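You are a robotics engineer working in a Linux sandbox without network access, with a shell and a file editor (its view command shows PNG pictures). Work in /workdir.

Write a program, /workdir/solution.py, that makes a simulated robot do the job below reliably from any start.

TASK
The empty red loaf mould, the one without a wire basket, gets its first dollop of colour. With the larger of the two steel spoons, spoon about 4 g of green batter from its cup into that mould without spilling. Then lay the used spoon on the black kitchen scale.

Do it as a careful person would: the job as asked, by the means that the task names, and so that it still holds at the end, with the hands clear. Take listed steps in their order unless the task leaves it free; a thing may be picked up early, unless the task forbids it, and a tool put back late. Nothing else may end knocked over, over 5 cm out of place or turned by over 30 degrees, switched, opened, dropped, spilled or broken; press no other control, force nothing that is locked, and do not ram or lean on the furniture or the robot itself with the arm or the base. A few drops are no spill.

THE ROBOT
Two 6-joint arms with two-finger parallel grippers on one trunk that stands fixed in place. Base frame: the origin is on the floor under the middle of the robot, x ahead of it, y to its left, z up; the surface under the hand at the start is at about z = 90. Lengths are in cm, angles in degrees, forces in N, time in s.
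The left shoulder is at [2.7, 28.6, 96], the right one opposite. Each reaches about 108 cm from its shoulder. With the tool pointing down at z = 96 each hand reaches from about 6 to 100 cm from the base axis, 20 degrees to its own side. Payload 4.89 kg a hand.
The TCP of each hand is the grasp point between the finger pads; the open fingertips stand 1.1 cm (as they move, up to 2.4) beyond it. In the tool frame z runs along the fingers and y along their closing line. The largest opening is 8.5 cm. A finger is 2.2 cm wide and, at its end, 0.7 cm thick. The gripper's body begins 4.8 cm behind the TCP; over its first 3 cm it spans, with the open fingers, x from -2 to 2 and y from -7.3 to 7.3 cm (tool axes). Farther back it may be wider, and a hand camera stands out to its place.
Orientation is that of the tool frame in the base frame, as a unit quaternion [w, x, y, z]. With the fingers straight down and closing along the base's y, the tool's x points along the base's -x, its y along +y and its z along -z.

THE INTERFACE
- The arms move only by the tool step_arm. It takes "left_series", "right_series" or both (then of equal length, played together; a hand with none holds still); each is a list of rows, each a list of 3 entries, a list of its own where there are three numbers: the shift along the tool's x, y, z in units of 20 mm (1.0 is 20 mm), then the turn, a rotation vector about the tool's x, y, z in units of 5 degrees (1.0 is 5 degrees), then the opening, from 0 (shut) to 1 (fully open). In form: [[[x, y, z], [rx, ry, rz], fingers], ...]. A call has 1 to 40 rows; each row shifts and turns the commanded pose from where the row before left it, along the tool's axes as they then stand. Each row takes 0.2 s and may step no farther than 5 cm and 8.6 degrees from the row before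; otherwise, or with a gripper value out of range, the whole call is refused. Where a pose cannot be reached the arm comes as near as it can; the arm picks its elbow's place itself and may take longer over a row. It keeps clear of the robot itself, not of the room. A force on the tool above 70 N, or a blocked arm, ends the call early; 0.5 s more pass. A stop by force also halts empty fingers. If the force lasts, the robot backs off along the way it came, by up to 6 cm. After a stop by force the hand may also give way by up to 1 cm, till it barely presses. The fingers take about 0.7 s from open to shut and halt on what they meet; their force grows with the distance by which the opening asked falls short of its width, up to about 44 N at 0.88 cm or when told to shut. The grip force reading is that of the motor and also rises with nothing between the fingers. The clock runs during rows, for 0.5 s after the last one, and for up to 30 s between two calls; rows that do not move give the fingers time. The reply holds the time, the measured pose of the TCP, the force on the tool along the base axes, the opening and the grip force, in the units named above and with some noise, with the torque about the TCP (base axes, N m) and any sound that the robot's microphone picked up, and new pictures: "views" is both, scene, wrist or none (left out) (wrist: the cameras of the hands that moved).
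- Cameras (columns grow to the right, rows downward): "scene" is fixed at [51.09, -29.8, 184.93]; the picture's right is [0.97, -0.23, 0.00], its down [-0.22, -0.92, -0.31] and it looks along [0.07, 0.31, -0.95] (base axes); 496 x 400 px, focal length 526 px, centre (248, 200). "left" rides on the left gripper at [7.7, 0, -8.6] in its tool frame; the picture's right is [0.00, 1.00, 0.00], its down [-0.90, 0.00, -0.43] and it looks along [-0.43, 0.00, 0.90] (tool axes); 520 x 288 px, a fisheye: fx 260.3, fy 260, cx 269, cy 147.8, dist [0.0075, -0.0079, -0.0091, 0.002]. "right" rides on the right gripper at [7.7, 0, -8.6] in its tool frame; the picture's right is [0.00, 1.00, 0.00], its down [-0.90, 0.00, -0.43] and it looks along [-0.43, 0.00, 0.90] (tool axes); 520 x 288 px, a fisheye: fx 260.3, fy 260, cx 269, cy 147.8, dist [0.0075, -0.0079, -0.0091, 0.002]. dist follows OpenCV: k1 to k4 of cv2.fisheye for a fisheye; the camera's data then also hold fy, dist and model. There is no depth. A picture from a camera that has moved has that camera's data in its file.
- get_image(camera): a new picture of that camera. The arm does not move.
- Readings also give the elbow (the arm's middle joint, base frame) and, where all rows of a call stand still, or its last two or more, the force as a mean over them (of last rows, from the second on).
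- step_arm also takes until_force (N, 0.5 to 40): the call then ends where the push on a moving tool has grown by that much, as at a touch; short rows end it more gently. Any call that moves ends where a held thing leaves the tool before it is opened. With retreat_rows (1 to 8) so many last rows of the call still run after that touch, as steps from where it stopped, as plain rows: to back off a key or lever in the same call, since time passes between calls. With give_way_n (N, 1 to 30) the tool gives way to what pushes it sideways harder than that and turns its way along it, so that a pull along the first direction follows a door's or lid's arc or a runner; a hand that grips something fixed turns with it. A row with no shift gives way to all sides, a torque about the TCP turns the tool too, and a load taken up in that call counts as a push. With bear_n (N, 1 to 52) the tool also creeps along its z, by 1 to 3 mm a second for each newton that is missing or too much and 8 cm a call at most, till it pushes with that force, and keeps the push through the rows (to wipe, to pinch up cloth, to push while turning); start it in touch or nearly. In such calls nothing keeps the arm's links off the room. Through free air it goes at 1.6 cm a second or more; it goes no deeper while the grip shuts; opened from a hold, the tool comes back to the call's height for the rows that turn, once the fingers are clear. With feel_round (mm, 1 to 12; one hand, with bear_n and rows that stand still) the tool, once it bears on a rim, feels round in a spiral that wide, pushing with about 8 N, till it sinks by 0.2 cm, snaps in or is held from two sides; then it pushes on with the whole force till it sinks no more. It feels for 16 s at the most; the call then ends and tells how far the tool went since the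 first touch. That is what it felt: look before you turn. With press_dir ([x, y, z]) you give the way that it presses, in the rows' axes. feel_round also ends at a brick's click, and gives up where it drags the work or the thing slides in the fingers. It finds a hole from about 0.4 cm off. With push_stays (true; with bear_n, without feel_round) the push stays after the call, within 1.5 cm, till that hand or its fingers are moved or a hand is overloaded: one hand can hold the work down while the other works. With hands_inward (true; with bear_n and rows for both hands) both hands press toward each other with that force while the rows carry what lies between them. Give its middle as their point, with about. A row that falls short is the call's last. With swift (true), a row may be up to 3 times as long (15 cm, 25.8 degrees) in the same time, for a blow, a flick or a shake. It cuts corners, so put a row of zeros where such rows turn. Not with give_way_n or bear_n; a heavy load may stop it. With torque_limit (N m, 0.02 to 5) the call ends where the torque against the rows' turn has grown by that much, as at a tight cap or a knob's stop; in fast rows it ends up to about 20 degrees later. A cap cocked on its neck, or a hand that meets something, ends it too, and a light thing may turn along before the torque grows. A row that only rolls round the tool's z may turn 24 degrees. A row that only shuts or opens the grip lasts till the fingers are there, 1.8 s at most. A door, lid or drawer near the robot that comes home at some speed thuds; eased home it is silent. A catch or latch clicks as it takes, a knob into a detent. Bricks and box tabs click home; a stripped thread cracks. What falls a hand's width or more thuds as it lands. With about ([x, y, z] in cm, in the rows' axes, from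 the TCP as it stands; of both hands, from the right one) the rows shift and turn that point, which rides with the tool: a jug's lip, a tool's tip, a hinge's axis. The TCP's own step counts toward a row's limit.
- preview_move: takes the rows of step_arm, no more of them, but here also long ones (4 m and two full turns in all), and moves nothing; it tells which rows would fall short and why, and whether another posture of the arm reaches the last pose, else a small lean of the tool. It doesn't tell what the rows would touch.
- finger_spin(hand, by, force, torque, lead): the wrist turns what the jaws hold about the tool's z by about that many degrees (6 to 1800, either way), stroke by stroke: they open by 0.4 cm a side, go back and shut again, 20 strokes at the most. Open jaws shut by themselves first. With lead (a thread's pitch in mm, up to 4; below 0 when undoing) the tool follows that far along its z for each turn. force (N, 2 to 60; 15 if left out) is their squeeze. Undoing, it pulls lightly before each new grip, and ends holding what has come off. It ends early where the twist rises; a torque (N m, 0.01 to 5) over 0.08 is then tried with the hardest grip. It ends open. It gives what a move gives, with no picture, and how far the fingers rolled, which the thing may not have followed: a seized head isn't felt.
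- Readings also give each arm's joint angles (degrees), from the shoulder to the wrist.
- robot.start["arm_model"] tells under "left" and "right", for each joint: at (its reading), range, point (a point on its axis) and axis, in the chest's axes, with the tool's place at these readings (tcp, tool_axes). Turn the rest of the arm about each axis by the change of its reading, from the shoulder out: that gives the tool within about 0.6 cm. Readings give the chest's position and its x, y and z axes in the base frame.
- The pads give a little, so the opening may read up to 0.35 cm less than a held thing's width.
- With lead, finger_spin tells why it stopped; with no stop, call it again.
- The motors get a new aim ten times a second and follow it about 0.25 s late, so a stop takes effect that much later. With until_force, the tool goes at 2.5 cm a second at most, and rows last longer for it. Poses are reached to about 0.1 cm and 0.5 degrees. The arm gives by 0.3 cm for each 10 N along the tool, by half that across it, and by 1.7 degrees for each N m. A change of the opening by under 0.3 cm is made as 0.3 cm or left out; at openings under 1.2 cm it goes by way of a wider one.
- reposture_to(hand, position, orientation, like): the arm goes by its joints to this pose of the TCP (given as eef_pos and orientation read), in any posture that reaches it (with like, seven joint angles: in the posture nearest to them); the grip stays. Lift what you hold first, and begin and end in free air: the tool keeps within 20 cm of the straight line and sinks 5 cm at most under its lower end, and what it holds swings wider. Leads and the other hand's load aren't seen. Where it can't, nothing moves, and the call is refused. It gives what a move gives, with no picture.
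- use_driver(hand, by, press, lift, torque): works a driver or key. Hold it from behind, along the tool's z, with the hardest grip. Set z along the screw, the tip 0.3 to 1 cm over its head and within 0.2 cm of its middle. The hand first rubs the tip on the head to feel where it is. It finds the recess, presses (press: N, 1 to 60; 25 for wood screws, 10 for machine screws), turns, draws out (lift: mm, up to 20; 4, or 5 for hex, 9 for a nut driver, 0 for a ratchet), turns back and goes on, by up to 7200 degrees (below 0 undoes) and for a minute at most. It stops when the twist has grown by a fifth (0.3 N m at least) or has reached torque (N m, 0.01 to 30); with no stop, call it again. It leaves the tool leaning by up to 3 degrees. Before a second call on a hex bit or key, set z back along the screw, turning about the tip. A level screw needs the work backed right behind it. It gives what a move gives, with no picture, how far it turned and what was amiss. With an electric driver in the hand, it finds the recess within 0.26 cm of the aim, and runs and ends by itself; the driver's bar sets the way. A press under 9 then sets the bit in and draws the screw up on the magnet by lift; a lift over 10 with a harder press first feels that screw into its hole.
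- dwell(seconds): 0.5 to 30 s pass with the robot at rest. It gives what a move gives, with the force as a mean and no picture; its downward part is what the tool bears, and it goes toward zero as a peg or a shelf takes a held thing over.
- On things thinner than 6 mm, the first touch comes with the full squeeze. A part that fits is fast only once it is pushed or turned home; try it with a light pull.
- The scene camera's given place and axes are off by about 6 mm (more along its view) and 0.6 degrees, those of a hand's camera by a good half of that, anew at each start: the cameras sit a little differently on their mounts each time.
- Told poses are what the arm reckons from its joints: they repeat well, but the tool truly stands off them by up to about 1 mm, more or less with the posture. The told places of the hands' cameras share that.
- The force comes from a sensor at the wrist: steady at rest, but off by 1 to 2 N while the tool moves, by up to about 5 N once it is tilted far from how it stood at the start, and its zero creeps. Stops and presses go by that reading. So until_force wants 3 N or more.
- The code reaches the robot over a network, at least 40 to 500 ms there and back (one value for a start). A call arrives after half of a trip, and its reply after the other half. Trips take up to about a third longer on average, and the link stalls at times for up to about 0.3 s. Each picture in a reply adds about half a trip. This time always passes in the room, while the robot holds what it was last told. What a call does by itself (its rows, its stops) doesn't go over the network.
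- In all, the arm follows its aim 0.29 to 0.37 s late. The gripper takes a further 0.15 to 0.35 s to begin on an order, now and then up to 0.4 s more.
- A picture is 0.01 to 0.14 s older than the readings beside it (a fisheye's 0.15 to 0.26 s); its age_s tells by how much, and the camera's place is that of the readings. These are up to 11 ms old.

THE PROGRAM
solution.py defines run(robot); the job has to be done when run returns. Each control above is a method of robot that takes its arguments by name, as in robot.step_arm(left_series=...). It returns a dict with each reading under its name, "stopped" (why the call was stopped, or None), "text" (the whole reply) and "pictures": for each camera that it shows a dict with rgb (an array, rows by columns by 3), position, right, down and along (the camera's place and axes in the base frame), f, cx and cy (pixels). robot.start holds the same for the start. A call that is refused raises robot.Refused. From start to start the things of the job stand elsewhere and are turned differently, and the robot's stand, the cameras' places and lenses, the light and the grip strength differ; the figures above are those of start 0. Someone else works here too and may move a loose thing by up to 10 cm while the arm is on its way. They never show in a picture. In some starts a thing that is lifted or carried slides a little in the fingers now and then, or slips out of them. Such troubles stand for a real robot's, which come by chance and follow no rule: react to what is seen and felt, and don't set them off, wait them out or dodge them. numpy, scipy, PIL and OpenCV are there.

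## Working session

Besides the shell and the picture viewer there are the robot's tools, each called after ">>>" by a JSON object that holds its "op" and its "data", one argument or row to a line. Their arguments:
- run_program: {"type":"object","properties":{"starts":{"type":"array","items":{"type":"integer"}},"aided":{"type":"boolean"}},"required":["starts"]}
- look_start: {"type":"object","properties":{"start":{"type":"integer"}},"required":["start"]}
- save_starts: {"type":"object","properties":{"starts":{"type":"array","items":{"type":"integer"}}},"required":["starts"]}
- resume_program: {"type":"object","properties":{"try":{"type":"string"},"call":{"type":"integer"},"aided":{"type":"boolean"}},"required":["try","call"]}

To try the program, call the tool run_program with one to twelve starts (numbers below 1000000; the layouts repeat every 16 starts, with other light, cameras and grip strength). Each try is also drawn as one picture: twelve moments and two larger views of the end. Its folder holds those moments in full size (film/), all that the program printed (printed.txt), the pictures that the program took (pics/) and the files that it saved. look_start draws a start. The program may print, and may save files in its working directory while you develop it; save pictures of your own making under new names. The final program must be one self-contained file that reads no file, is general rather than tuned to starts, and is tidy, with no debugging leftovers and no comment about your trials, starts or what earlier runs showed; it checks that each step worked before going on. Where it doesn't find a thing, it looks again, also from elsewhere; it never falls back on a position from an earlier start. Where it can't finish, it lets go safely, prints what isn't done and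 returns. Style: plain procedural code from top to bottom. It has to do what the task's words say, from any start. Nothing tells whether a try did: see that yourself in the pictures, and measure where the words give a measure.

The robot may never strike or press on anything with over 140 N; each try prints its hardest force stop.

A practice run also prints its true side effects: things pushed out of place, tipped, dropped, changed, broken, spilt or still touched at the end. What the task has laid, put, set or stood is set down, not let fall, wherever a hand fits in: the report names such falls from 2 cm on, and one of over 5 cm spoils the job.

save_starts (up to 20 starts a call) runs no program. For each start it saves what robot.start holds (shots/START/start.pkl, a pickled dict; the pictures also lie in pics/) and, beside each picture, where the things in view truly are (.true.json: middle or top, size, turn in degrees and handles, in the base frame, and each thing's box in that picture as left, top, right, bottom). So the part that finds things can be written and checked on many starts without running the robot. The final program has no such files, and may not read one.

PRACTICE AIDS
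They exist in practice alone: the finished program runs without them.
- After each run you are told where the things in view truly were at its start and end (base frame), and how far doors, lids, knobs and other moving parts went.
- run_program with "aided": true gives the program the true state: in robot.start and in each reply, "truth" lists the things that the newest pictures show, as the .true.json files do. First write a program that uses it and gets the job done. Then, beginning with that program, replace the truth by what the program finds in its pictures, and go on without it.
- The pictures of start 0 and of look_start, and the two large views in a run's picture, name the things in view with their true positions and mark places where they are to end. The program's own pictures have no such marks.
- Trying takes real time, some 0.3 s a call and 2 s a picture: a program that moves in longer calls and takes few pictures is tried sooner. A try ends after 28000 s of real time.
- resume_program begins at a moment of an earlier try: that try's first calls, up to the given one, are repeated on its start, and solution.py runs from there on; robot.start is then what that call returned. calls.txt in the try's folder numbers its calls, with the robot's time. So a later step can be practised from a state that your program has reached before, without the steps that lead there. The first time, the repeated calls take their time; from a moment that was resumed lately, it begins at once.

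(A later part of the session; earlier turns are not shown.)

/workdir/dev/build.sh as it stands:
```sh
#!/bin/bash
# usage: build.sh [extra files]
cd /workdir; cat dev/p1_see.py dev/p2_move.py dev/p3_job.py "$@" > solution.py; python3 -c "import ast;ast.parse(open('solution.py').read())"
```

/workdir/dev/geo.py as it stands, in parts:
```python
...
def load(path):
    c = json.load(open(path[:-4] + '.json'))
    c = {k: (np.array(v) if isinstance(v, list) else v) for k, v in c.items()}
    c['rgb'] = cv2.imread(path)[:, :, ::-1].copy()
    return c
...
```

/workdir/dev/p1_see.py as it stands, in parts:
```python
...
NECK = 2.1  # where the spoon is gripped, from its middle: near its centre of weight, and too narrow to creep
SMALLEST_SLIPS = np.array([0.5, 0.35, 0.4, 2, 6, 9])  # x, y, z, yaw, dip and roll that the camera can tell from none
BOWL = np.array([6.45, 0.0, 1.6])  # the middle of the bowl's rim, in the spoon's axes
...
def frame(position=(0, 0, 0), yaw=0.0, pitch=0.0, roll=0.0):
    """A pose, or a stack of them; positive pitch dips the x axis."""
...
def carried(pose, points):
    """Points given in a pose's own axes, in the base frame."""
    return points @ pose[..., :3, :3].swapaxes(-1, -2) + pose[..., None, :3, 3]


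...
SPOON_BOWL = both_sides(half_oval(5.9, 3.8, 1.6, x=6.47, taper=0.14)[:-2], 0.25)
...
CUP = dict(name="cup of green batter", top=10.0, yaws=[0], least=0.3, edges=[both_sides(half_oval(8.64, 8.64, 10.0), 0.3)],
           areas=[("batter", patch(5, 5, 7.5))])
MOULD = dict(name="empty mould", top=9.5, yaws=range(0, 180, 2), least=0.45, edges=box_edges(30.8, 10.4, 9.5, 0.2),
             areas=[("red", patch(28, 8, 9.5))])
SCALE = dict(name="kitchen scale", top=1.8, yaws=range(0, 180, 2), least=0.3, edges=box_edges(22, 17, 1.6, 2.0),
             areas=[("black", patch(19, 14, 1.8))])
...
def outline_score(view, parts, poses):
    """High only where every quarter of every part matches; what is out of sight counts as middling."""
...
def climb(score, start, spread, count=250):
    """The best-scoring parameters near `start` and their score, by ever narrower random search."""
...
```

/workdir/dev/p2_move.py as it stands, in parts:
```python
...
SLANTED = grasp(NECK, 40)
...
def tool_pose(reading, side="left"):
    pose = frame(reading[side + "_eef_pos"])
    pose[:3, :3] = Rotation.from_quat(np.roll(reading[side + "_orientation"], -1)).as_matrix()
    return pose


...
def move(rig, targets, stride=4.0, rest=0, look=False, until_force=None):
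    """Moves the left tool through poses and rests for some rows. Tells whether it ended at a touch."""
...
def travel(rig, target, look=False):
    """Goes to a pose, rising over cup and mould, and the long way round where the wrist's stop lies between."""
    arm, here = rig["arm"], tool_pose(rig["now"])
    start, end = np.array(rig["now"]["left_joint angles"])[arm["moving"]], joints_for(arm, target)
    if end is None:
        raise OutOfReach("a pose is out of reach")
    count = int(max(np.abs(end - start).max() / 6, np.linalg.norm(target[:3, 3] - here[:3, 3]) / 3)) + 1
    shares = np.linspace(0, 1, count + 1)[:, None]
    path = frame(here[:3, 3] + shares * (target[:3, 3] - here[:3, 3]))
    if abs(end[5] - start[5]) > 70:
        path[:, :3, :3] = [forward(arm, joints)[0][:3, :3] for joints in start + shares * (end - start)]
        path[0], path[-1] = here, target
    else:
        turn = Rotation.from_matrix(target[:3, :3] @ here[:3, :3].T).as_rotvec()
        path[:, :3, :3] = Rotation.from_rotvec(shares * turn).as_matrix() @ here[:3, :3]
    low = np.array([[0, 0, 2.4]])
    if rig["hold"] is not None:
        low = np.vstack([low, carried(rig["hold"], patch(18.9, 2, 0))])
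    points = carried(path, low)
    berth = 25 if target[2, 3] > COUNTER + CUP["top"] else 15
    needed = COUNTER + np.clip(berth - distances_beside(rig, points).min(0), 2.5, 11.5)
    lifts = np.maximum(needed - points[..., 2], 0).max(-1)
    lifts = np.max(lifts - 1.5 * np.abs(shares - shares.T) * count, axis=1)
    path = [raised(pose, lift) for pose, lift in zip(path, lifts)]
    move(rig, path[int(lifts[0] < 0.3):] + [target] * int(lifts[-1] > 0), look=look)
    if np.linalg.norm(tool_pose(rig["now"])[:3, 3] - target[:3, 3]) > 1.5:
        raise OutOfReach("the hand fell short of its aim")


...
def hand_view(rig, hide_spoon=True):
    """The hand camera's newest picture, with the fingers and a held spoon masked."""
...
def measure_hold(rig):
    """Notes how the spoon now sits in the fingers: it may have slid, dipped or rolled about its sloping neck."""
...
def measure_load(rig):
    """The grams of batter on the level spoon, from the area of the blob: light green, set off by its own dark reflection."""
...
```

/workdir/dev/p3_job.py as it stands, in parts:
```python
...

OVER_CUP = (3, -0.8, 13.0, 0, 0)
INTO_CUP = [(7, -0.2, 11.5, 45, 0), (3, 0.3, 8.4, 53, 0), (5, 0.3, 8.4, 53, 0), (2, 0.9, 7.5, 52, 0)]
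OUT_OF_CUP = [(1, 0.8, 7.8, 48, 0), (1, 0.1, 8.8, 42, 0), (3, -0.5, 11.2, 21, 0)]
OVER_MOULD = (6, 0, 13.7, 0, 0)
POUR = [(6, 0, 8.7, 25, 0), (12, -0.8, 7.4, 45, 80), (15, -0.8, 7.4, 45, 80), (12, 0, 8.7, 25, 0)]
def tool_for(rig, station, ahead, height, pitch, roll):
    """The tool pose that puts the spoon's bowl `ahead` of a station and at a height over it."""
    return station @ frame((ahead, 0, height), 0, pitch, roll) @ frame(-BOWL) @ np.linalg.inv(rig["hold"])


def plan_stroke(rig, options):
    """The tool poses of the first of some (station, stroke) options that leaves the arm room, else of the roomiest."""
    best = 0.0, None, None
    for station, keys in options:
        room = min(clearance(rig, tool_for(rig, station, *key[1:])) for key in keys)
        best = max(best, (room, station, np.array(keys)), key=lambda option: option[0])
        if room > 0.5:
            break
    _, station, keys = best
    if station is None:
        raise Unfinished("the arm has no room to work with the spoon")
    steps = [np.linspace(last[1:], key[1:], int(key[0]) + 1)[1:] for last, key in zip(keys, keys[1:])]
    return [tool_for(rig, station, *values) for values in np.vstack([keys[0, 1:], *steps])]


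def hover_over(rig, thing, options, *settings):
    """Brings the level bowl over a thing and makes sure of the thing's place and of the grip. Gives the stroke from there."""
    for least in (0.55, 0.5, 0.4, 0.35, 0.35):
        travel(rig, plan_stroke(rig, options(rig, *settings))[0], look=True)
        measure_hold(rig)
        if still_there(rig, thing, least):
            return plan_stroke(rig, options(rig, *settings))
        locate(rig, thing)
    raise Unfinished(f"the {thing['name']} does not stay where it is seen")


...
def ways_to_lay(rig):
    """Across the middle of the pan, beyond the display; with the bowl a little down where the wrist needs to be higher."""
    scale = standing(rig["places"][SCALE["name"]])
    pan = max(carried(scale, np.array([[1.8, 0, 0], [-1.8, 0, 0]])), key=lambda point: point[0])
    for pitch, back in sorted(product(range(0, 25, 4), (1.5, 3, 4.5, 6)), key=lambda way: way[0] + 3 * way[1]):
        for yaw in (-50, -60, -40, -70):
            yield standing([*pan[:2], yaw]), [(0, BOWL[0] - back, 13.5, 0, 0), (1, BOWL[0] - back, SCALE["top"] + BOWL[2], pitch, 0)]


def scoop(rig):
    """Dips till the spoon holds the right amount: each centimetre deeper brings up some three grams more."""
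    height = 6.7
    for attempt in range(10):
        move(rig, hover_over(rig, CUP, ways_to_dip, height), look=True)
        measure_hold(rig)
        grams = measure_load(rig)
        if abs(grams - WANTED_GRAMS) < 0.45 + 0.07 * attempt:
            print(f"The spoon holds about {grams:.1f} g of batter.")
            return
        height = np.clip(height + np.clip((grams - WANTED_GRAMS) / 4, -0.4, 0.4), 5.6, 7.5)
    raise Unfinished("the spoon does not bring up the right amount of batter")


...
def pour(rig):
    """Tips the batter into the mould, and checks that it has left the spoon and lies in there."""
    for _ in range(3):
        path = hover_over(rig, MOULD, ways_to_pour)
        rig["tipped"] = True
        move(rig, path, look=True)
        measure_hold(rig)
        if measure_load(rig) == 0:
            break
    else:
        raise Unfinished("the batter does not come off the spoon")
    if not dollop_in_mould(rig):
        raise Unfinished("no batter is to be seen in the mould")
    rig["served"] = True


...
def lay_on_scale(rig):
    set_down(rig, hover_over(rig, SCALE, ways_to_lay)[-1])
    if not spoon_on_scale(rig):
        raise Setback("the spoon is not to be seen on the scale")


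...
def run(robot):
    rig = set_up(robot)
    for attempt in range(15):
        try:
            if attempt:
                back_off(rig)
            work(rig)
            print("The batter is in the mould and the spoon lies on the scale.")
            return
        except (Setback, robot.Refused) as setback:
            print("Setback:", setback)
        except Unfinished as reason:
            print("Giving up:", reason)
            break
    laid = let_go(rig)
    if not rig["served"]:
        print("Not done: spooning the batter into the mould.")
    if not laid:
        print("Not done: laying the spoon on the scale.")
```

```bash
cd /workdir; cat dev/x6.py; echo -----; cat dev/x7.py; echo ----; cat dev/mock.py; ls runs | tail -20
```

```text
def K(*keys): return [(n,a,h,p,0) for n,a,h,p in keys]
IN=K((7,-0.2,11.5,45),(2,0.15,9.3,51))
OUT=K((1,0.1,8.8,46),(4,-0.5,11.2,18))
EXP=[[IN,K((1,0.3,8.4,53),(12,0.3,8.4,53)),OUT],[IN,K((1,0.3,8.4,53),(12,0.3,8.4,53)),OUT],[IN,K((2,0.9,7.5,52),(2,1.0,6.6,50),(10,1.0,6.6,50)),K((1,0.8,7.8,48))+OUT]]
def scoop(rig):
    hover_over(rig, CUP, ways_to_dip, 7)
    cup = rig["places"][CUP["name"]]
    st = standing([*cup[:2], working_yaw(rig, cup) - 10])
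    c0 = np.array(_truth(rig, "cup of green batter")["centre"][:2]) if rig["now"].get("truth") else cup[:2]
    for i in range(9):
        parts = EXP[i % 3]; last = OVER_CUP; st[:2, 3] = c0
        print("V%d" % (i % 3 + 1), end=" ")
        for j, keys in enumerate(parts):
            ks = np.array([last, *keys] + [OVER_CUP] * (j == len(parts) - 1)); last = ks[-1]
            steps = [np.linspace(a[1:], key[1:], int(key[0]) + 1)[1:] for a, key in zip(ks, ks[1:])]
            move(rig, [tool_for(rig, st, *v) for v in np.vstack([ks[0, 1:], *steps] if j == 0 else steps)], look=True)
            c = _truth(rig, "cup of green batter")
            if c:
                print("%.1f" % ((np.array(c["centre"][:2]) - c0) @ st[:2, 0]), end=" "); c0 = np.array(c["centre"][:2])
            if j < 2: _dump(rig, "in"); _log(i, j, rig["now"]["left_contact_force"], c)
        _dump(rig, "load"); print("g%.1f" % _ml(rig), end="; ")
        t = _truth(rig, "spoon")
        if t and t["tilt"] > 5: measure_hold(rig); print("tilt", t["tilt"], end=" ")
def pour(rig):
    rig["tipped"] = rig["served"] = True
    raise SystemExit
def run(robot):
    rig = set_up(robot)
    for attempt in range(5):
        try:
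            if attempt: back_off(rig)
            for thing in (SCALE, MOULD, CUP):
                if thing["name"] not in rig["places"]: locate(rig, thing)
            if rig["hold"] is None: take_spoon(rig)
            scoop(rig); return
        except Setback as s: print(s)
-----

def ways_scale(rig):
    scale = standing(rig["places"][SCALE["name"]])
    pan = max(carried(scale, np.array([[2.5, 0, 0], [-2.5, 0, 0]])), key=lambda point: point[0]) + [rig["off"], 5.5, 0]
    for rise in (-1, 1, 3, 5):
        for turn in (0, 10, -10, 18, 28, -20):
            yield standing([*pan[:2], working_yaw(rig, pan) + turn], COUNTER + rise), [(6, 0, 14.7, 0, 0), *POUR, (6, 0, 14.7, 0, 0)]
def scoop(rig):
    k = int(rig["robot"].start["pictures"]["scene"]["rgb"][::7, ::7].sum()) % 3
    h = (6.4, 6.7, 7.0)[k]; print("h", h, end=": ")
    for i in range(5):
        move(rig, hover_over(rig, CUP, ways_to_dip, h), look=True)
        measure_hold(rig); a = _ml(rig); _dump(rig, "load")
        rig["off"] = 0.5 - 1.2 * i
        path = plan_stroke(rig, ways_scale(rig))
        travel(rig, path[0], look=True); b = _ml(rig); _dump(rig, "load")
        move(rig, path, look=True); _dump(rig, "after")
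        print("%.2f>%.2f>%.1f" % (a, b, _ml(rig)), end="; ")
    travel(rig, viewpoint(rig, SCALE, rig["places"][SCALE["name"]]), look=True); _dump(rig, "after")
    put_back(rig)
    raise Unfinished("x")
----
"""kinematic mock: python3 dev/mock.py starts... ; runs solution.py with the seeing replaced by truth"""
import sys, pickle, os
sys.path.insert(0,'/workdir/dev'); from truths import truths
os.chdir('/workdir'); src=open(os.environ.get('SRC','solution.py')).read()
def one(s, slip=0.0, seed=0):
    G={}; exec(src,G); np=G['np']; Rot=G['Rotation']; frame=G['frame']; carried=G['carried']
    d=pickle.load(open(f'shots/{s}/start.pkl','rb')); T=truths(s); g=np.random.default_rng(seed)
    P=lambda n,a=0:np.array([*T[n]['centre'][:2],T[n]['yaw']+a],float)
    true={'cup of green batter':P('cup of green batter'),'empty mould':P('empty loaf mould'),'kitchen scale':P('kitchen scale',90),'large spoon':P('spoon')}
    arm=G['arm_model'](d); S=dict(tool=G['tool_pose'](d),open=8.5,held=None,t=0,calls=0,worst=(99,0),spoon=G['standing'](true['large spoon']),unreach=0)
    class R:
        start=d
        class Refused(Exception): pass
        def reply(self,stopped=None):
            j=G['joints_for'](arm,S['tool'])
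            if j is None: S['unreach']+=1
            else: S['j']=np.insert(j,2,0)
            q=np.roll(Rot.from_matrix(S['tool'][:3,:3]).as_quat(),1); pic=dict(d['pictures']['left']); Rm=S['tool'][:3,:3]
            pic.update(position=carried(S['tool'],np.array([[7.7,0,-8.6]]))[0],right=Rm@[0,1,0],down=Rm@[-.9,0,-.43],along=Rm@[-.43,0,.9])
            return dict(d,t=round(S['t'],1),left_eef_pos=S['tool'][:3,3].tolist(),left_orientation=q.tolist(),left_opening=S['open'],stopped=stopped,pictures=dict(left=pic,scene=d['pictures']['scene']),**{'left_joint angles':list(S.get('j',d['left_joint angles']))})
        def get_image(self,camera): return d
        def dwell(self,seconds): return self.reply()
        def step_arm(self,left_series=None,right_series=None,until_force=None,views=None):
            S['calls']+=1; S['t']+=.7; assert 1<=len(left_series)<=40
            for sh,tu,f in left_series:
                assert np.linalg.norm(sh)*2<=5 and np.linalg.norm(tu)*5<=8.6 and 0<=f<=1
                m=frame(np.array(sh)*2); m[:3,:3]=Rot.from_rotvec(np.array(tu)*5,degrees=True).as_matrix(); S['tool']=S['tool']@m; S['t']+=.2
                tips=carried(S['tool'],np.array([[x,0,2.4] for x in (-1.1,1.1)]))
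                if f>0:
                    if S['held'] is not None: sp=S['tool']@S['held']; true['large spoon']=np.array([*sp[:2,3],np.degrees(np.arctan2(sp[1,0],sp[0,0]))]); S['spoon']=sp
                    S['held']=None; S['open']=f*8.5
                elif S['open']>1.2: S['held']=np.linalg.inv(S['tool'])@S['spoon']; S['open']=.64
                rig=dict(arm=arm,places=true,hold=S['held']); c=G['clearance'](rig,S['tool'])
                if c<S['worst'][0]: S['worst']=(round(c,1),round(S['t']))
                if S['held'] is not None and g.random()<slip and (G['distances_beside'](rig,tips).min()>15):
                    sp=S['tool']@S['held']; true['large spoon']=np.array([*sp[:2,3],np.degrees(np.arctan2(sp[1,0],sp[0,0]))])+g.normal(size=3)*[2,2,15]; S['spoon']=G['standing'](true['large spoon']); S['held']=None; S['open']=0; return self.reply('left')
                floor=91.8 if np.linalg.norm(tips[0,:2]-true['kitchen scale'][:2])<11 else 90
                if until_force and tips[:,2].min()<floor+.05: return self.reply('touch')
            return self.reply()
    def wrap(name,f):
        old=G[name]
        def new(*a,**k):
            if s==STARTS[0] and name not in S: S[name]=1; old(*a,**k)
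            return f(*a,**k)
        G[name]=new
    def find(view,thing,centre,reach,floor=90):
        p=true[thing['name']]; return [(p.copy(),.6 if (np.abs(p[:2]-centre[:2])<reach).all() else .05)]+[(p+9,.01)]*2
    loads=iter([6,2.5,4.1]+[0]*99)
    wrap('find',find); wrap('still_there',lambda *a:True); wrap('measure_hold',lambda *a:True); wrap('measure_load',lambda *a:next(loads)); wrap('dollop_in_mould',lambda *a:True)
    out=[]; G['print']=lambda *a,**k:out.append(' '.join(map(str,a))[:45]); os.chdir('/tmp'); G['run'](R()); os.chdir('/workdir')
    print(s,'t %.0f'%S['t'],'calls',S['calls'],'worst',S['worst'],'unreach',S['unreach'],'end',(true['large spoon']-true['kitchen scale']).round(1),[o for o in out if not o.startswith('The ')], out[-1][:10])
STARTS=[int(a) for a in sys.argv[1:]]
for s in STARTS: one(s,float(os.environ.get('SLIP',0)),s)
019_start7
019_start9
020_start13
020_start19
020_start25
020_start3
021_start0
021_start13
021_start19
021_start2
021_start25
021_start3
022_start0
022_start13
022_start25
022_start3
023_start13
023_start19
023_start25
023_start3
```

```bash
cd /workdir; cat dev/t_hold2.py; ls runs/021_start13 | head -50; grep -n "hold" runs/021_start13/log.txt runs/021_start2/log.txt | cut -c1-220; nproc
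```

```text
import sys, pickle, glob
exec(open('/tmp/base.py').read())
np.set_printoptions(precision=2, suppress=True, linewidth=200)
def fit(rig,view,slope,likely,neck,w=0.015):
    tool=tool_pose(rig['now']); pivot=frame((NECK-1,0,1.5),0,-slope,0)
    parts=[np.concatenate([SPOON_BOWL,SPOON_HANDLE[:,SPOON_HANDLE[0,:,0]>2.7]],axis=1)] if neck else [SPOON_BOWL]
    def holds(s): return np.linalg.inv(SLANTED)@pivot@frame(s[...,:3],*s[...,3:].T)@np.linalg.inv(pivot)
    def score(s): return outline_score(view,parts,tool@holds(s))-w*np.log1p((s/likely)**2).sum(-1)
    s,m=max((climb(score,[0,0,0,0,0,r],likely*.7,count=600) for r in (0,-15,15)),key=lambda f:f[1])
    return s,m,tool@holds(s)
V={'old':(0,np.array([.4,.1,.25,1,5,10]),0),'slope':(10,np.array([.4,.08,.25,.3,5,12]),0),'tight':(10,np.array([.4,.04,.25,.1,5,15]),0)}
for st in sys.argv[1:]:
    res={k:[] for k in V}; tr=[]
    for f in sorted(glob.glob(f'runs/{st}/d*_hold.pkl'))[:10]:
        rig=pickle.load(open(f,'rb')); t=next((t for t in rig['now']['truth'] if t['name']=='spoon'),None); view=hand_view(rig,hide_spoon=False)
        N=tool_pose(rig['now'])@np.linalg.inv(SLANTED); y,p,r=Rotation.from_matrix(N[:3,:3]).as_euler('ZYX',degrees=True)
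        tr.append((r,p,t['tilt'],(t['yaw']-y+180)%360-180))
        for k,v in V.items():
            s,m,P=fit(rig,view,*v); res[k].append((s[5],s[4],m))
    tr=np.array(tr); c=np.arange(-35,36); D=np.arange(-8,9)
    e=np.array([[np.abs(np.hypot(tr[:,0]+x,tr[:,1]+d)-tr[:,2]).mean() for x in c] for d in D]); i=np.unravel_index(e.argmin(),e.shape)
    print(st,'true roll',c[i[1]],'dip',D[i[0]],'res %.1f'%e.min(),'dyaw %.1f'%tr[:,3].mean(),'|',*['%s %.0f+-%.0f dip %.0f+-%.0f m %.2f |'%(k,np.mean(np.array(v)[:,0]),np.std(np.array(v)[:,0]),np.mean(np.array(v)[:,1]),np.std(np.array(v)[:,1]),np.mean(np.array(v)[:,2])) for k,v in res.items()])
calls.txt
d01_find_scale.pkl
d02_find_mould.pkl
d03_find_batter.pkl
d04_find_spoon.pkl
d05_near_spoon.pkl
d06_hold.pkl
d07_hold.pkl
d08_near_batter.pkl
d09_hold.pkl
d10_load.pkl
d11_load.pkl
d12_after.pkl
d13_hold.pkl
d14_near_batter.pkl
d15_find_batter.pkl
d16_find_batter.pkl
d17_find_batter.pkl
d18_find_batter.pkl
d19_find_batter.pkl
d20_find_batter.pkl
d21_find_batter.pkl
d22_find_batter.pkl
d23_hold.pkl
d24_near_scale.pkl
d25_find_spoon.pkl
film
film.png
log.txt
pics
printed.txt
solution.py
runs/021_start13/log.txt:14:hold t 43.5 True [0. 0. 0. 0. 0. 0.] 0.42 open 0.68 centre err [ 0.38 -0.34  0.1 ] tilt 4 est 0
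runs/021_start13/log.txt:15:hold t 47.9 True [0. 0. 0. 0. 0. 0.] 0.82 open 0.68 centre err [ 0.33 -0.42  0.13] tilt 4 est 0
runs/021_start13/log.txt:17:hold t 56.1 True [ 0.12 -0.    0.69  0.12  6.09 -2.13] 0.64 open 0.68 centre err [ 0.28 -0.4   0.93] tilt 4 est 7
runs/021_start13/log.txt:18:hold t 77.4 True [-0.19 -0.06  0.04  0.02 -0.7   0.74] 0.84 open 0.68 centre err [ 0.06 -0.3   0.12] tilt 9 est 8
runs/021_start13/log.txt:30:hold t 114.7 True [-0.19 -0.06  0.04  0.02 -0.7   0.74] 0.72 open 0.68 centre err [ 0.03 -0.32  0.14] tilt 3 est 0
runs/021_start2/log.txt:26:hold t 125.4 True [0. 0. 0. 0. 0. 0.] 0.67 open 0.64 centre err [ 0.01 -0.05 -0.05] tilt 5 est 0
runs/021_start2/log.txt:27:hold t 129.7 True [0. 0. 0. 0. 0. 0.] 0.84 open 0.64 centre err [ 0.03 -0.02  0.  ] tilt 5 est 0
runs/021_start2/log.txt:29:hold t 138.0 True [0. 0. 0. 0. 0. 0.] 0.75 open 0.64 centre err [ 0.07 -0.03  0.01] tilt 4 est 0
runs/021_start2/log.txt:30:hold t 160.3 True [0. 0. 0. 0. 0. 0.] 0.81 open 0.64 centre err [-0.01  0.02  0.01] tilt 1 est 0
runs/021_start2/log.txt:32:hold t 168.8 True [0. 0. 0. 0. 0. 0.] 0.74 open 0.64 centre err [ 0.04 -0.04 -0.02] tilt 1 est 1
runs/021_start2/log.txt:33:hold t 190.8 True [-0.2   0.13  0.08  0.   10.33  0.4 ] 0.67 open 0.6 centre err [0.   0.27 0.75] tilt 9 est 10
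runs/021_start2/log.txt:35:hold t 199.3 True [-0.2   0.13  0.08  0.   10.33  0.4 ] 0.68 open 0.6 centre err [-0.02  0.39  0.72] tilt 2 est 0
runs/021_start2/log.txt:36:hold t 221.3 True [-0.2   0.13  0.08  0.   10.33  0.4 ] 0.59 open 0.6 centre err [-0.01  0.37  0.65] tilt 2 est 0
runs/021_start2/log.txt:38:hold t 229.6 True [-0.2   0.13  0.08  0.   10.33  0.4 ] 0.65 open 0.6 centre err [-0.05  0.29  0.61] tilt 1 est 0
runs/021_start2/log.txt:39:hold t 251.3 True [-0.31  0.12 -0.32  0.21  9.99  1.75] 0.65 open 0.6 centre err [0.   0.35 0.28] tilt 1 est 1
runs/021_start2/log.txt:41:hold t 259.6 True [-0.31  0.12 -0.32  0.21  9.99  1.75] 0.56 open 0.6 centre err [0.03 0.28 0.27] tilt 4 est 0
2
```

```bash
cd /workdir; cat dev/p1_see.py dev/p2_move.py dev/p3_job.py > /tmp/base.py; for d in runs/01[5-9]_* runs/02*; do n=$(ls $d | grep -c _hold.pkl); g=$(grep -c "NECK" $d/solution.py); echo -n "$d:$n:$g "; done; echo
cat > dev/t_hold3.py <<'E'
import sys, pickle, glob
exec(open('/tmp/base.py').read())
np.set_printoptions(precision=2, suppress=True, linewidth=200)
from multiprocessing import Pool
def one(f):
    rig=pickle.load(open(f,'rb')); t=next((t for t in rig['now'].get('truth') or [] if t['name']=='spoon'),None)
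    if t is None or rig['hold'] is None: return None
    view,tool=hand_view(rig,hide_spoon=False),tool_pose(rig['now'])
    neck, likely = frame((NECK - 1, 0, 1.5), pitch=-10), np.array([0.4, 0.08, 0.25, 0.3, 5.0, 12.0])
    def holds(s): return np.linalg.inv(SLANTED) @ neck @ frame(s[..., :3], *s[..., 3:].T) @ np.linalg.inv(neck)
    def score(s): return outline_score(view, [SPOON_BOWL], tool @ holds(s)) - 0.015 * np.log1p((s / likely) ** 2).sum(-1)
    guesses = [np.zeros(6)] + [[0, 0, 0, 0, dip, roll] for dip, roll in ((0, -15), (0, 15), (10, 0))]
    slip, match = max((climb(score, guess, likely * 0.7, count=600) for guess in guesses), key=lambda fit: fit[1])
    box=SMALLEST_SLIPS*0.6
    s0,m0=climb(lambda s:score(np.clip(s,-box,box)),np.zeros(6),box*.5,count=600)
    def tilt(s): return np.degrees(np.arccos((tool@holds(s))[2,2]))
    def cz(s): return carried(tool@holds(s),np.array([[0,0,.9]]))[0,2]-t['centre'][2]
    return f,slip,match,m0,t['tilt'],tilt(slip),tilt(np.zeros(6)),cz(slip),cz(np.zeros(6))
fs=[f for a in sys.argv[1:] for f in sorted(glob.glob(f'runs/{a}/d*_hold.pkl'))]
R=[r for r in Pool(2).map(one,fs) if r]
print(len(R),'fits; low match',sum(r[2]<.3 for r in R))
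for r in R:
    if (np.abs(r[1])>SMALLEST_SLIPS).any(): print(r[0][5:-9],r[1],'m %.2f gain %.2f'%(r[2],r[2]-r[3]),'tilt true %d est %.0f nom %.0f  dz est %.1f nom %.1f'%r[4:])
E
```

```text
runs/015_start18:14:0 runs/015_start24:11:0 runs/015_start29:21:0 runs/015_start32:8:0 runs/015_start33:10:0 runs/015_start36:11:0 runs/015_start38:10:0 runs/015_start39:13:0 runs/015_start42:13:0 runs/015_start44:11:0 runs/015_start47:0:0 runs/015_start5:10:0 runs/016_start24:0:0 runs/016_start29:0:0 runs/016_start32:0:0 runs/016_start33:0:0 runs/016_start39:0:0 runs/016_start5:0:0 runs/017_start0:0:4 runs/017_start13:0:4 runs/017_start19:0:4 runs/017_start25:0:4 runs/017_start3:0:4 runs/017_start47:0:4 runs/017_start7:0:4 runs/017_start9:0:4 runs/018_start0:11:4 runs/018_start13:11:4 runs/018_start19:11:4 runs/018_start25:11:4 runs/018_start3:11:4 runs/018_start47:11:4 runs/018_start7:5:4 runs/018_start9:11:4 runs/019_start0:10:4 runs/019_start13:10:4 runs/019_start19:10:4 runs/019_start25:10:4 runs/019_start3:10:4 runs/019_start47:12:4 runs/019_start7:10:4 runs/019_start9:12:4 runs/020_start13:11:5 runs/020_start19:11:5 runs/020_start25:11:5 runs/020_start3:11:5 runs/021_start0:11:4 runs/021_start13:5:4 runs/021_start19:13:4 runs/021_start2:11:4 runs/021_start25:11:4 runs/021_start3:12:4 runs/022_start0:4:4 runs/022_start13:2:4 runs/022_start25:2:4 runs/022_start3:2:4 runs/023_start13:2:4 runs/023_start19:11:4 runs/023_start25:2:4 runs/023_start3:2:4 
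```

```bash
cd /workdir; export OMP_NUM_THREADS=1; time python3 dev/t_hold3.py '018_*' '019_*' '020_*' '021_*' '022_*' '023_*'
```

```text
multiprocessing.pool.RemoteTraceback: 
"""
Traceback (most recent call last):
  File "/workdir/dev/t_hold3.py", line 8, in one
    view,tool=hand_view(rig,hide_spoon=False),tool_pose(rig['now'])
              ~~~~~~~~~^^^^^^^^^^^^^^^^^^^^^^
  File "<string>", line 436, in hand_view
  File "<string>", line 372, in move
KeyError: 'robot'
"""

The above exception was the direct cause of the following exception:

Traceback (most recent call last):
  File "/workdir/dev/t_hold3.py", line 20, in <module>
    R=[r for r in Pool(2).map(one,fs) if r]
                  ~~~~~~~~~~~^^^^^^^^
KeyError: 'robot'

real	0m22.025s
user	0m40.805s
sys	0m1.280s
```

```bash
cd /workdir; export OMP_NUM_THREADS=1; sed -i "s/if t is None or rig\['hold'\] is None: return None/if t is None or rig['hold'] is None or 'left' not in (rig['now'].get('pictures') or {}): return None/" dev/t_hold3.py; time python3 dev/t_hold3.py '018_*' '019_*' '020_*' '021_*' '022_*' '023_*'
```

```text
269 fits; low match 0
018_start0/d16 [ 0.28 -0.16 -0.06  0.07  0.54  9.29] m 0.59 gain 0.01 tilt true 2 est 18 nom 9  dz est -0.0 nom -0.0
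018_start13/d26 [ 0.55 -0.21 -0.02 -0.05  5.26  5.94] m 0.67 gain 0.01 tilt true 2 est 9 nom 1  dz est 0.3 nom 0.2
018_start3/d11 [ 0.17  0.11  0.68  0.12  3.72 -4.99] m 0.62 gain 0.02 tilt true 4 est 6 nom 8  dz est 0.7 nom -0.0
018_start47/d11 [  0.18  -0.08  -0.06  -0.02  -0.91 -14.88] m 0.80 gain 0.13 tilt true 13 est 15 nom 0  dz est -0.1 nom -0.1
018_start47/d13 [  0.3   -0.15  -0.03  -0.02   0.44 -12.42] m 0.76 gain 0.08 tilt true 1 est 1 nom 13  dz est -0.0 nom -0.0
018_start47/d15 [  0.24  -0.11  -0.12  -0.12  -0.45 -12.97] m 0.73 gain 0.25 tilt true 3 est 3 nom 10  dz est -0.2 nom -0.0
018_start47/d17 [  0.22  -0.09   0.02   0.05   0.92 -23.58] m 0.68 gain 0.28 tilt true 15 est 17 nom 7  dz est 0.0 nom -0.1
018_start47/d19 [  0.2   -0.02   0.03  -0.33   0.81 -21.15] m 0.65 gain 0.25 tilt true 1 est 3 nom 23  dz est -0.0 nom -0.0
018_start47/d21 [  0.15  -0.08  -0.03   0.08  -0.72 -24.41] m 0.67 gain 0.32 tilt true 4 est 6 nom 18  dz est -0.1 nom -0.0
018_start47/d23 [  0.2   -0.05   0.19   0.01   1.76 -26.63] m 0.68 gain 0.19 tilt true 2 est 6 nom 20  dz est 0.2 nom 0.0
018_start47/d25 [  0.21  -0.1   -0.06   0.     0.27 -23.69] m 0.60 gain 0.37 tilt true 3 est 3 nom 26  dz est -0.1 nom -0.0
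018_start47/d27 [  0.11  -0.03  -0.05  -0.06  -0.81 -25.5 ] m 0.69 gain 0.25 tilt true 0 est 2 nom 23  dz est -0.1 nom -0.0
018_start47/d29 [  0.13  -0.02  -0.03   0.07  -0.4  -31.21] m 0.67 gain 0.20 tilt true 11 est 16 nom 15  dz est -0.0 nom -0.0
018_start47/d31 [  0.66  -0.15   0.04   0.07   6.59 -25.93] m 0.71 gain 0.50 tilt true 5 est 8 nom 31  dz est 0.1 nom -0.0
018_start7/d11 [-0.08 -0.01 -0.04 -0.02 -2.58 13.09] m 0.78 gain 0.03 tilt true 17 est 13 nom 0  dz est -0.2 nom -0.1
018_start7/d13 [ 0.01  0.11 -0.    0.05 -1.18 10.42] m 0.83 gain 0.03 tilt true 11 est 5 nom 5  dz est -0.1 nom -0.0
018_start7/d17 [ 0.    0.01 -0.03  0.02 -0.83 11.62] m 0.82 gain 0.04 tilt true 11 est 5 nom 6  dz est -0.1 nom -0.1
018_start7/d19 [ 0.55  0.    0.05  0.07  5.   12.21] m 0.73 gain 0.09 tilt true 6 est 6 nom 11  dz est 0.2 nom 0.0
018_start9/d12 [-0.14  0.24  0.15  0.03 -1.31 -9.28] m 0.61 gain 0.01 tilt true 6 est 7 nom 2  dz est 0.1 nom -0.0
019_start0/d18 [ 0.11  0.1  -0.04 -0.05  7.63 -7.95] m 0.66 gain 0.02 tilt true 7 est 6 nom 5  dz est 0.2 nom 0.0
019_start0/d28 [ 0.12  0.11  0.05  0.03  1.18 -9.29] m 0.86 gain 0.01 tilt true 13 est 11 nom 5  dz est 0.1 nom 0.0
019_start19/d17 [ 0.48  0.08  0.05  0.09  7.35 -4.09] m 0.53 gain -0.06 tilt true 3 est 12 nom 6  dz est 0.2 nom -0.1
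019_start47/d40 [-0.04  0.01 -0.15  0.32 16.03 -6.35] m 0.68 gain 0.48 tilt true 8 est 13 nom 5  dz est 0.4 nom 0.2
019_start9/d13 [-0.6  -0.05  0.06  0.05 -6.15 10.6 ] m 0.70 gain 0.05 tilt true 4 est 10 nom 3  dz est -0.1 nom 0.0
020_start13/d21 [ 0.12 -0.13 -0.27 -0.2   1.85 11.42] m 0.63 gain 0.02 tilt true 0 est 12 nom 0  dz est -0.2 nom 0.0
020_start25/d26 [-0.17  0.01  0.51 -0.1   2.8   2.18] m 0.72 gain 0.01 tilt true 2 est 3 nom 1  dz est 0.5 nom -0.0
021_start13/d09 [ 0.12 -0.    0.69  0.12  6.09 -2.13] m 0.64 gain 0.03 tilt true 4 est 7 nom 0  dz est 0.9 nom 0.1
021_start19/d42 [ 0.01 -0.18  0.01 -0.04  0.35  9.19] m 0.68 gain 0.02 tilt true 2 est 2 nom 10  dz est -0.0 nom -0.1
021_start2/d23 [-0.2   0.13  0.08  0.   10.33  0.4 ] m 0.67 gain 0.42 tilt true 9 est 10 nom 0  dz est 0.8 nom 0.5
021_start2/d25 [-0.11  0.23 -0.18  0.03 11.3  -4.2 ] m 0.68 gain 0.26 tilt true 2 est 4 nom 10  dz est 0.5 nom 0.5
021_start2/d29 [-0.13  0.06 -0.1   0.07 11.05  1.05] m 0.59 gain 0.24 tilt true 2 est 1 nom 10  dz est 0.5 nom 0.5
021_start2/d31 [-0.08  0.14 -0.13 -0.07 12.86  0.61] m 0.65 gain 0.29 tilt true 1 est 3 nom 10  dz est 0.5 nom 0.4
021_start2/d35 [-0.31  0.12 -0.26  0.19 10.29  2.19] m 0.65 gain 0.27 tilt true 1 est 1 nom 10  dz est 0.3 nom 0.5
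021_start2/d37 [-0.1   0.11 -0.05 -0.02 15.95  0.92] m 0.56 gain 0.25 tilt true 4 est 6 nom 10  dz est 0.7 nom 0.5
real	0m45.558s
user	1m24.805s
sys	0m2.541s
```

```bash
cd /workdir; mkdir -p old/v3; cp dev/p?_*.py old/v3/; python3 - <<'E'
import re
def sub(f,a,b):
    s=open(f).read(); assert s.count(a)==1,(f,a,s.count(a)); open(f,'w').write(s.replace(a,b))
sub('dev/p1_see.py','np.array([0.5, 0.35, 0.4, 2, 6, 9])','np.array([0.8, 0.4, 0.8, 2, 8.5, 11.5])')
sub('dev/p2_move.py','2.5, 11.5)','2.5, 13.5)')
f='dev/p3_job.py'
sub(f,'''OVER_CUP = (3, -0.8, 13.0, 0, 0)
INTO_CUP = [(7, -0.2, 11.5, 45, 0), (3, 0.3, 8.4, 53, 0), (5, 0.3, 8.4, 53, 0), (2, 0.9, 7.5, 52, 0)]
''','''OVER_CUP = (3, -0.8, 15.3, 0, 0)
INTO_CUP = [(7, -0.4, 13.5, 45, 0), (4, 0.15, 9.3, 51, 0), (2, 0.9, 7.5, 52, 0)]
''')
sub(f,'OVER_MOULD = (6, 0, 13.7, 0, 0)','OVER_MOULD = (6, 0, 15.3, 0, 0)')
sub(f,'''    """The tool poses of the first of some (station, stroke) options that leaves the arm room, else of the roomiest."""''',
'''    """Of some (station, stroke) options the first that leaves the arm room, else the roomiest, as tool poses for each key."""''')
sub(f,'''    steps = [np.linspace(last[1:], key[1:], int(key[0]) + 1)[1:] for last, key in zip(keys, keys[1:])]
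    return [tool_for(rig, station, *values) for values in np.vstack([keys[0, 1:], *steps])]
''','''    legs = [np.linspace(last[1:], key[1:], int(key[0]) + 1)[1:] for last, key in zip(keys, keys[1:])]
    return [[tool_for(rig, station, *values) for values in leg] for leg in [keys[:1, 1:], *legs]]
''')
sub(f,'plan_stroke(rig, options(rig, *settings))[0], look=True)','plan_stroke(rig, options(rig, *settings))[0][0], look=True)')
sub(f,'[(0, BOWL[0] - back, 13.5, 0, 0)','[(0, BOWL[0] - back, 15.3, 0, 0)')
sub(f,'''    height = 6.7
    for attempt in range(10):
        move(rig, hover_over(rig, CUP, ways_to_dip, height), look=True)
''','''    height = 6.45
    for attempt in range(10):
        start, tilt, enter, *dip = hover_over(rig, CUP, ways_to_dip, height)
        move(rig, start + tilt, rest=2)
        move(rig, enter, rest=2)
        move(rig, sum(dip, []), look=True)
''')
sub(f,'''        path = hover_over(rig, MOULD, ways_to_pour)
        rig["tipped"] = True
        move(rig, path, look=True)
        measure_hold(rig)
        if measure_load(rig) == 0:''','''        legs = hover_over(rig, MOULD, ways_to_pour)
        rig["tipped"] = True
        move(rig, sum(legs, []), look=True)
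        measure_hold(rig)
        if measure_load(rig) < 0.4:''')
sub(f,'hover_over(rig, SCALE, ways_to_lay)[-1])','hover_over(rig, SCALE, ways_to_lay)[-1][-1])')
sub(f,'for attempt in range(15):','for attempt in range(20):')
E
dev/build.sh; export OMP_NUM_THREADS=1; time python3 dev/mock.py 0 1 2 3 4 5 6 7 8 9 10 11 12 13 14 15
```

```text
0 t 122 calls 45 worst (np.float64(0.7), 118) unreach 0 end [  0.8   1.2 -50. ] [] The batter
1 t 118 calls 43 worst (np.float64(0.2), 112) unreach 0 end [  1.3   1.4 -70. ] [] The batter
2 t 124 calls 43 worst (np.float64(0.8), 72) unreach 0 end [  1.    1.3 -60. ] [] The batter
3 t 91 calls 32 worst (np.float64(0.8), 40) unreach 0 end [  0.8   1.2 -50. ] [] The batter
4 t 125 calls 43 worst (np.float64(0.8), 74) unreach 0 end [  0.8   1.2 -50. ] [] The batter
5 t 131 calls 45 worst (np.float64(0.8), 79) unreach 0 end [  0.8   1.1 -50. ] [] The batter
6 t 122 calls 43 worst (np.float64(0.8), 70) unreach 0 end [  0.8   1.1 -50. ] [] The batter
7 t 136 calls 45 worst (np.float64(0.8), 84) unreach 0 end [  0.8   1.2 -50. ] [] The batter
8 t 124 calls 43 worst (np.float64(0.8), 72) unreach 0 end [  0.8   1.2 -50. ] [] The batter
9 t 92 calls 32 worst (np.float64(0.7), 87) unreach 0 end [  0.8   1.2 -50. ] [] The batter
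10 t 123 calls 43 worst (np.float64(0.8), 72) unreach 0 end [  0.8   1.2 -50. ] [] The batter
11 t 124 calls 44 worst (np.float64(0.8), 73) unreach 0 end [  0.8   1.1 -50. ] [] The batter
12 t 129 calls 45 worst (np.float64(0.8), 77) unreach 0 end [  0.8   1.1 -50. ] [] The batter
13 t 92 calls 32 worst (np.float64(0.2), 86) unreach 0 end [  1.    1.3 -60. ] [] The batter
14 t 126 calls 43 worst (np.float64(0.7), 120) unreach 0 end [  0.8   1.2 -50. ] [] The batter
15 t 129 calls 45 worst (-100.0, 127) unreach 1 end [  0.8   1.2 -50. ] [] The batter
real	0m44.638s
user	0m42.828s
sys	0m1.940s
```

```bash
cd /workdir; dev/build.sh dev/dbg.py; python3 dev/mock.py 15 2>&1 | tail -3
```

```text
15 t 132 calls 47 worst (-100.0, 130) unreach 1 end [  0.8   1.2 -50. ] ['load 0.00'] The batter
```

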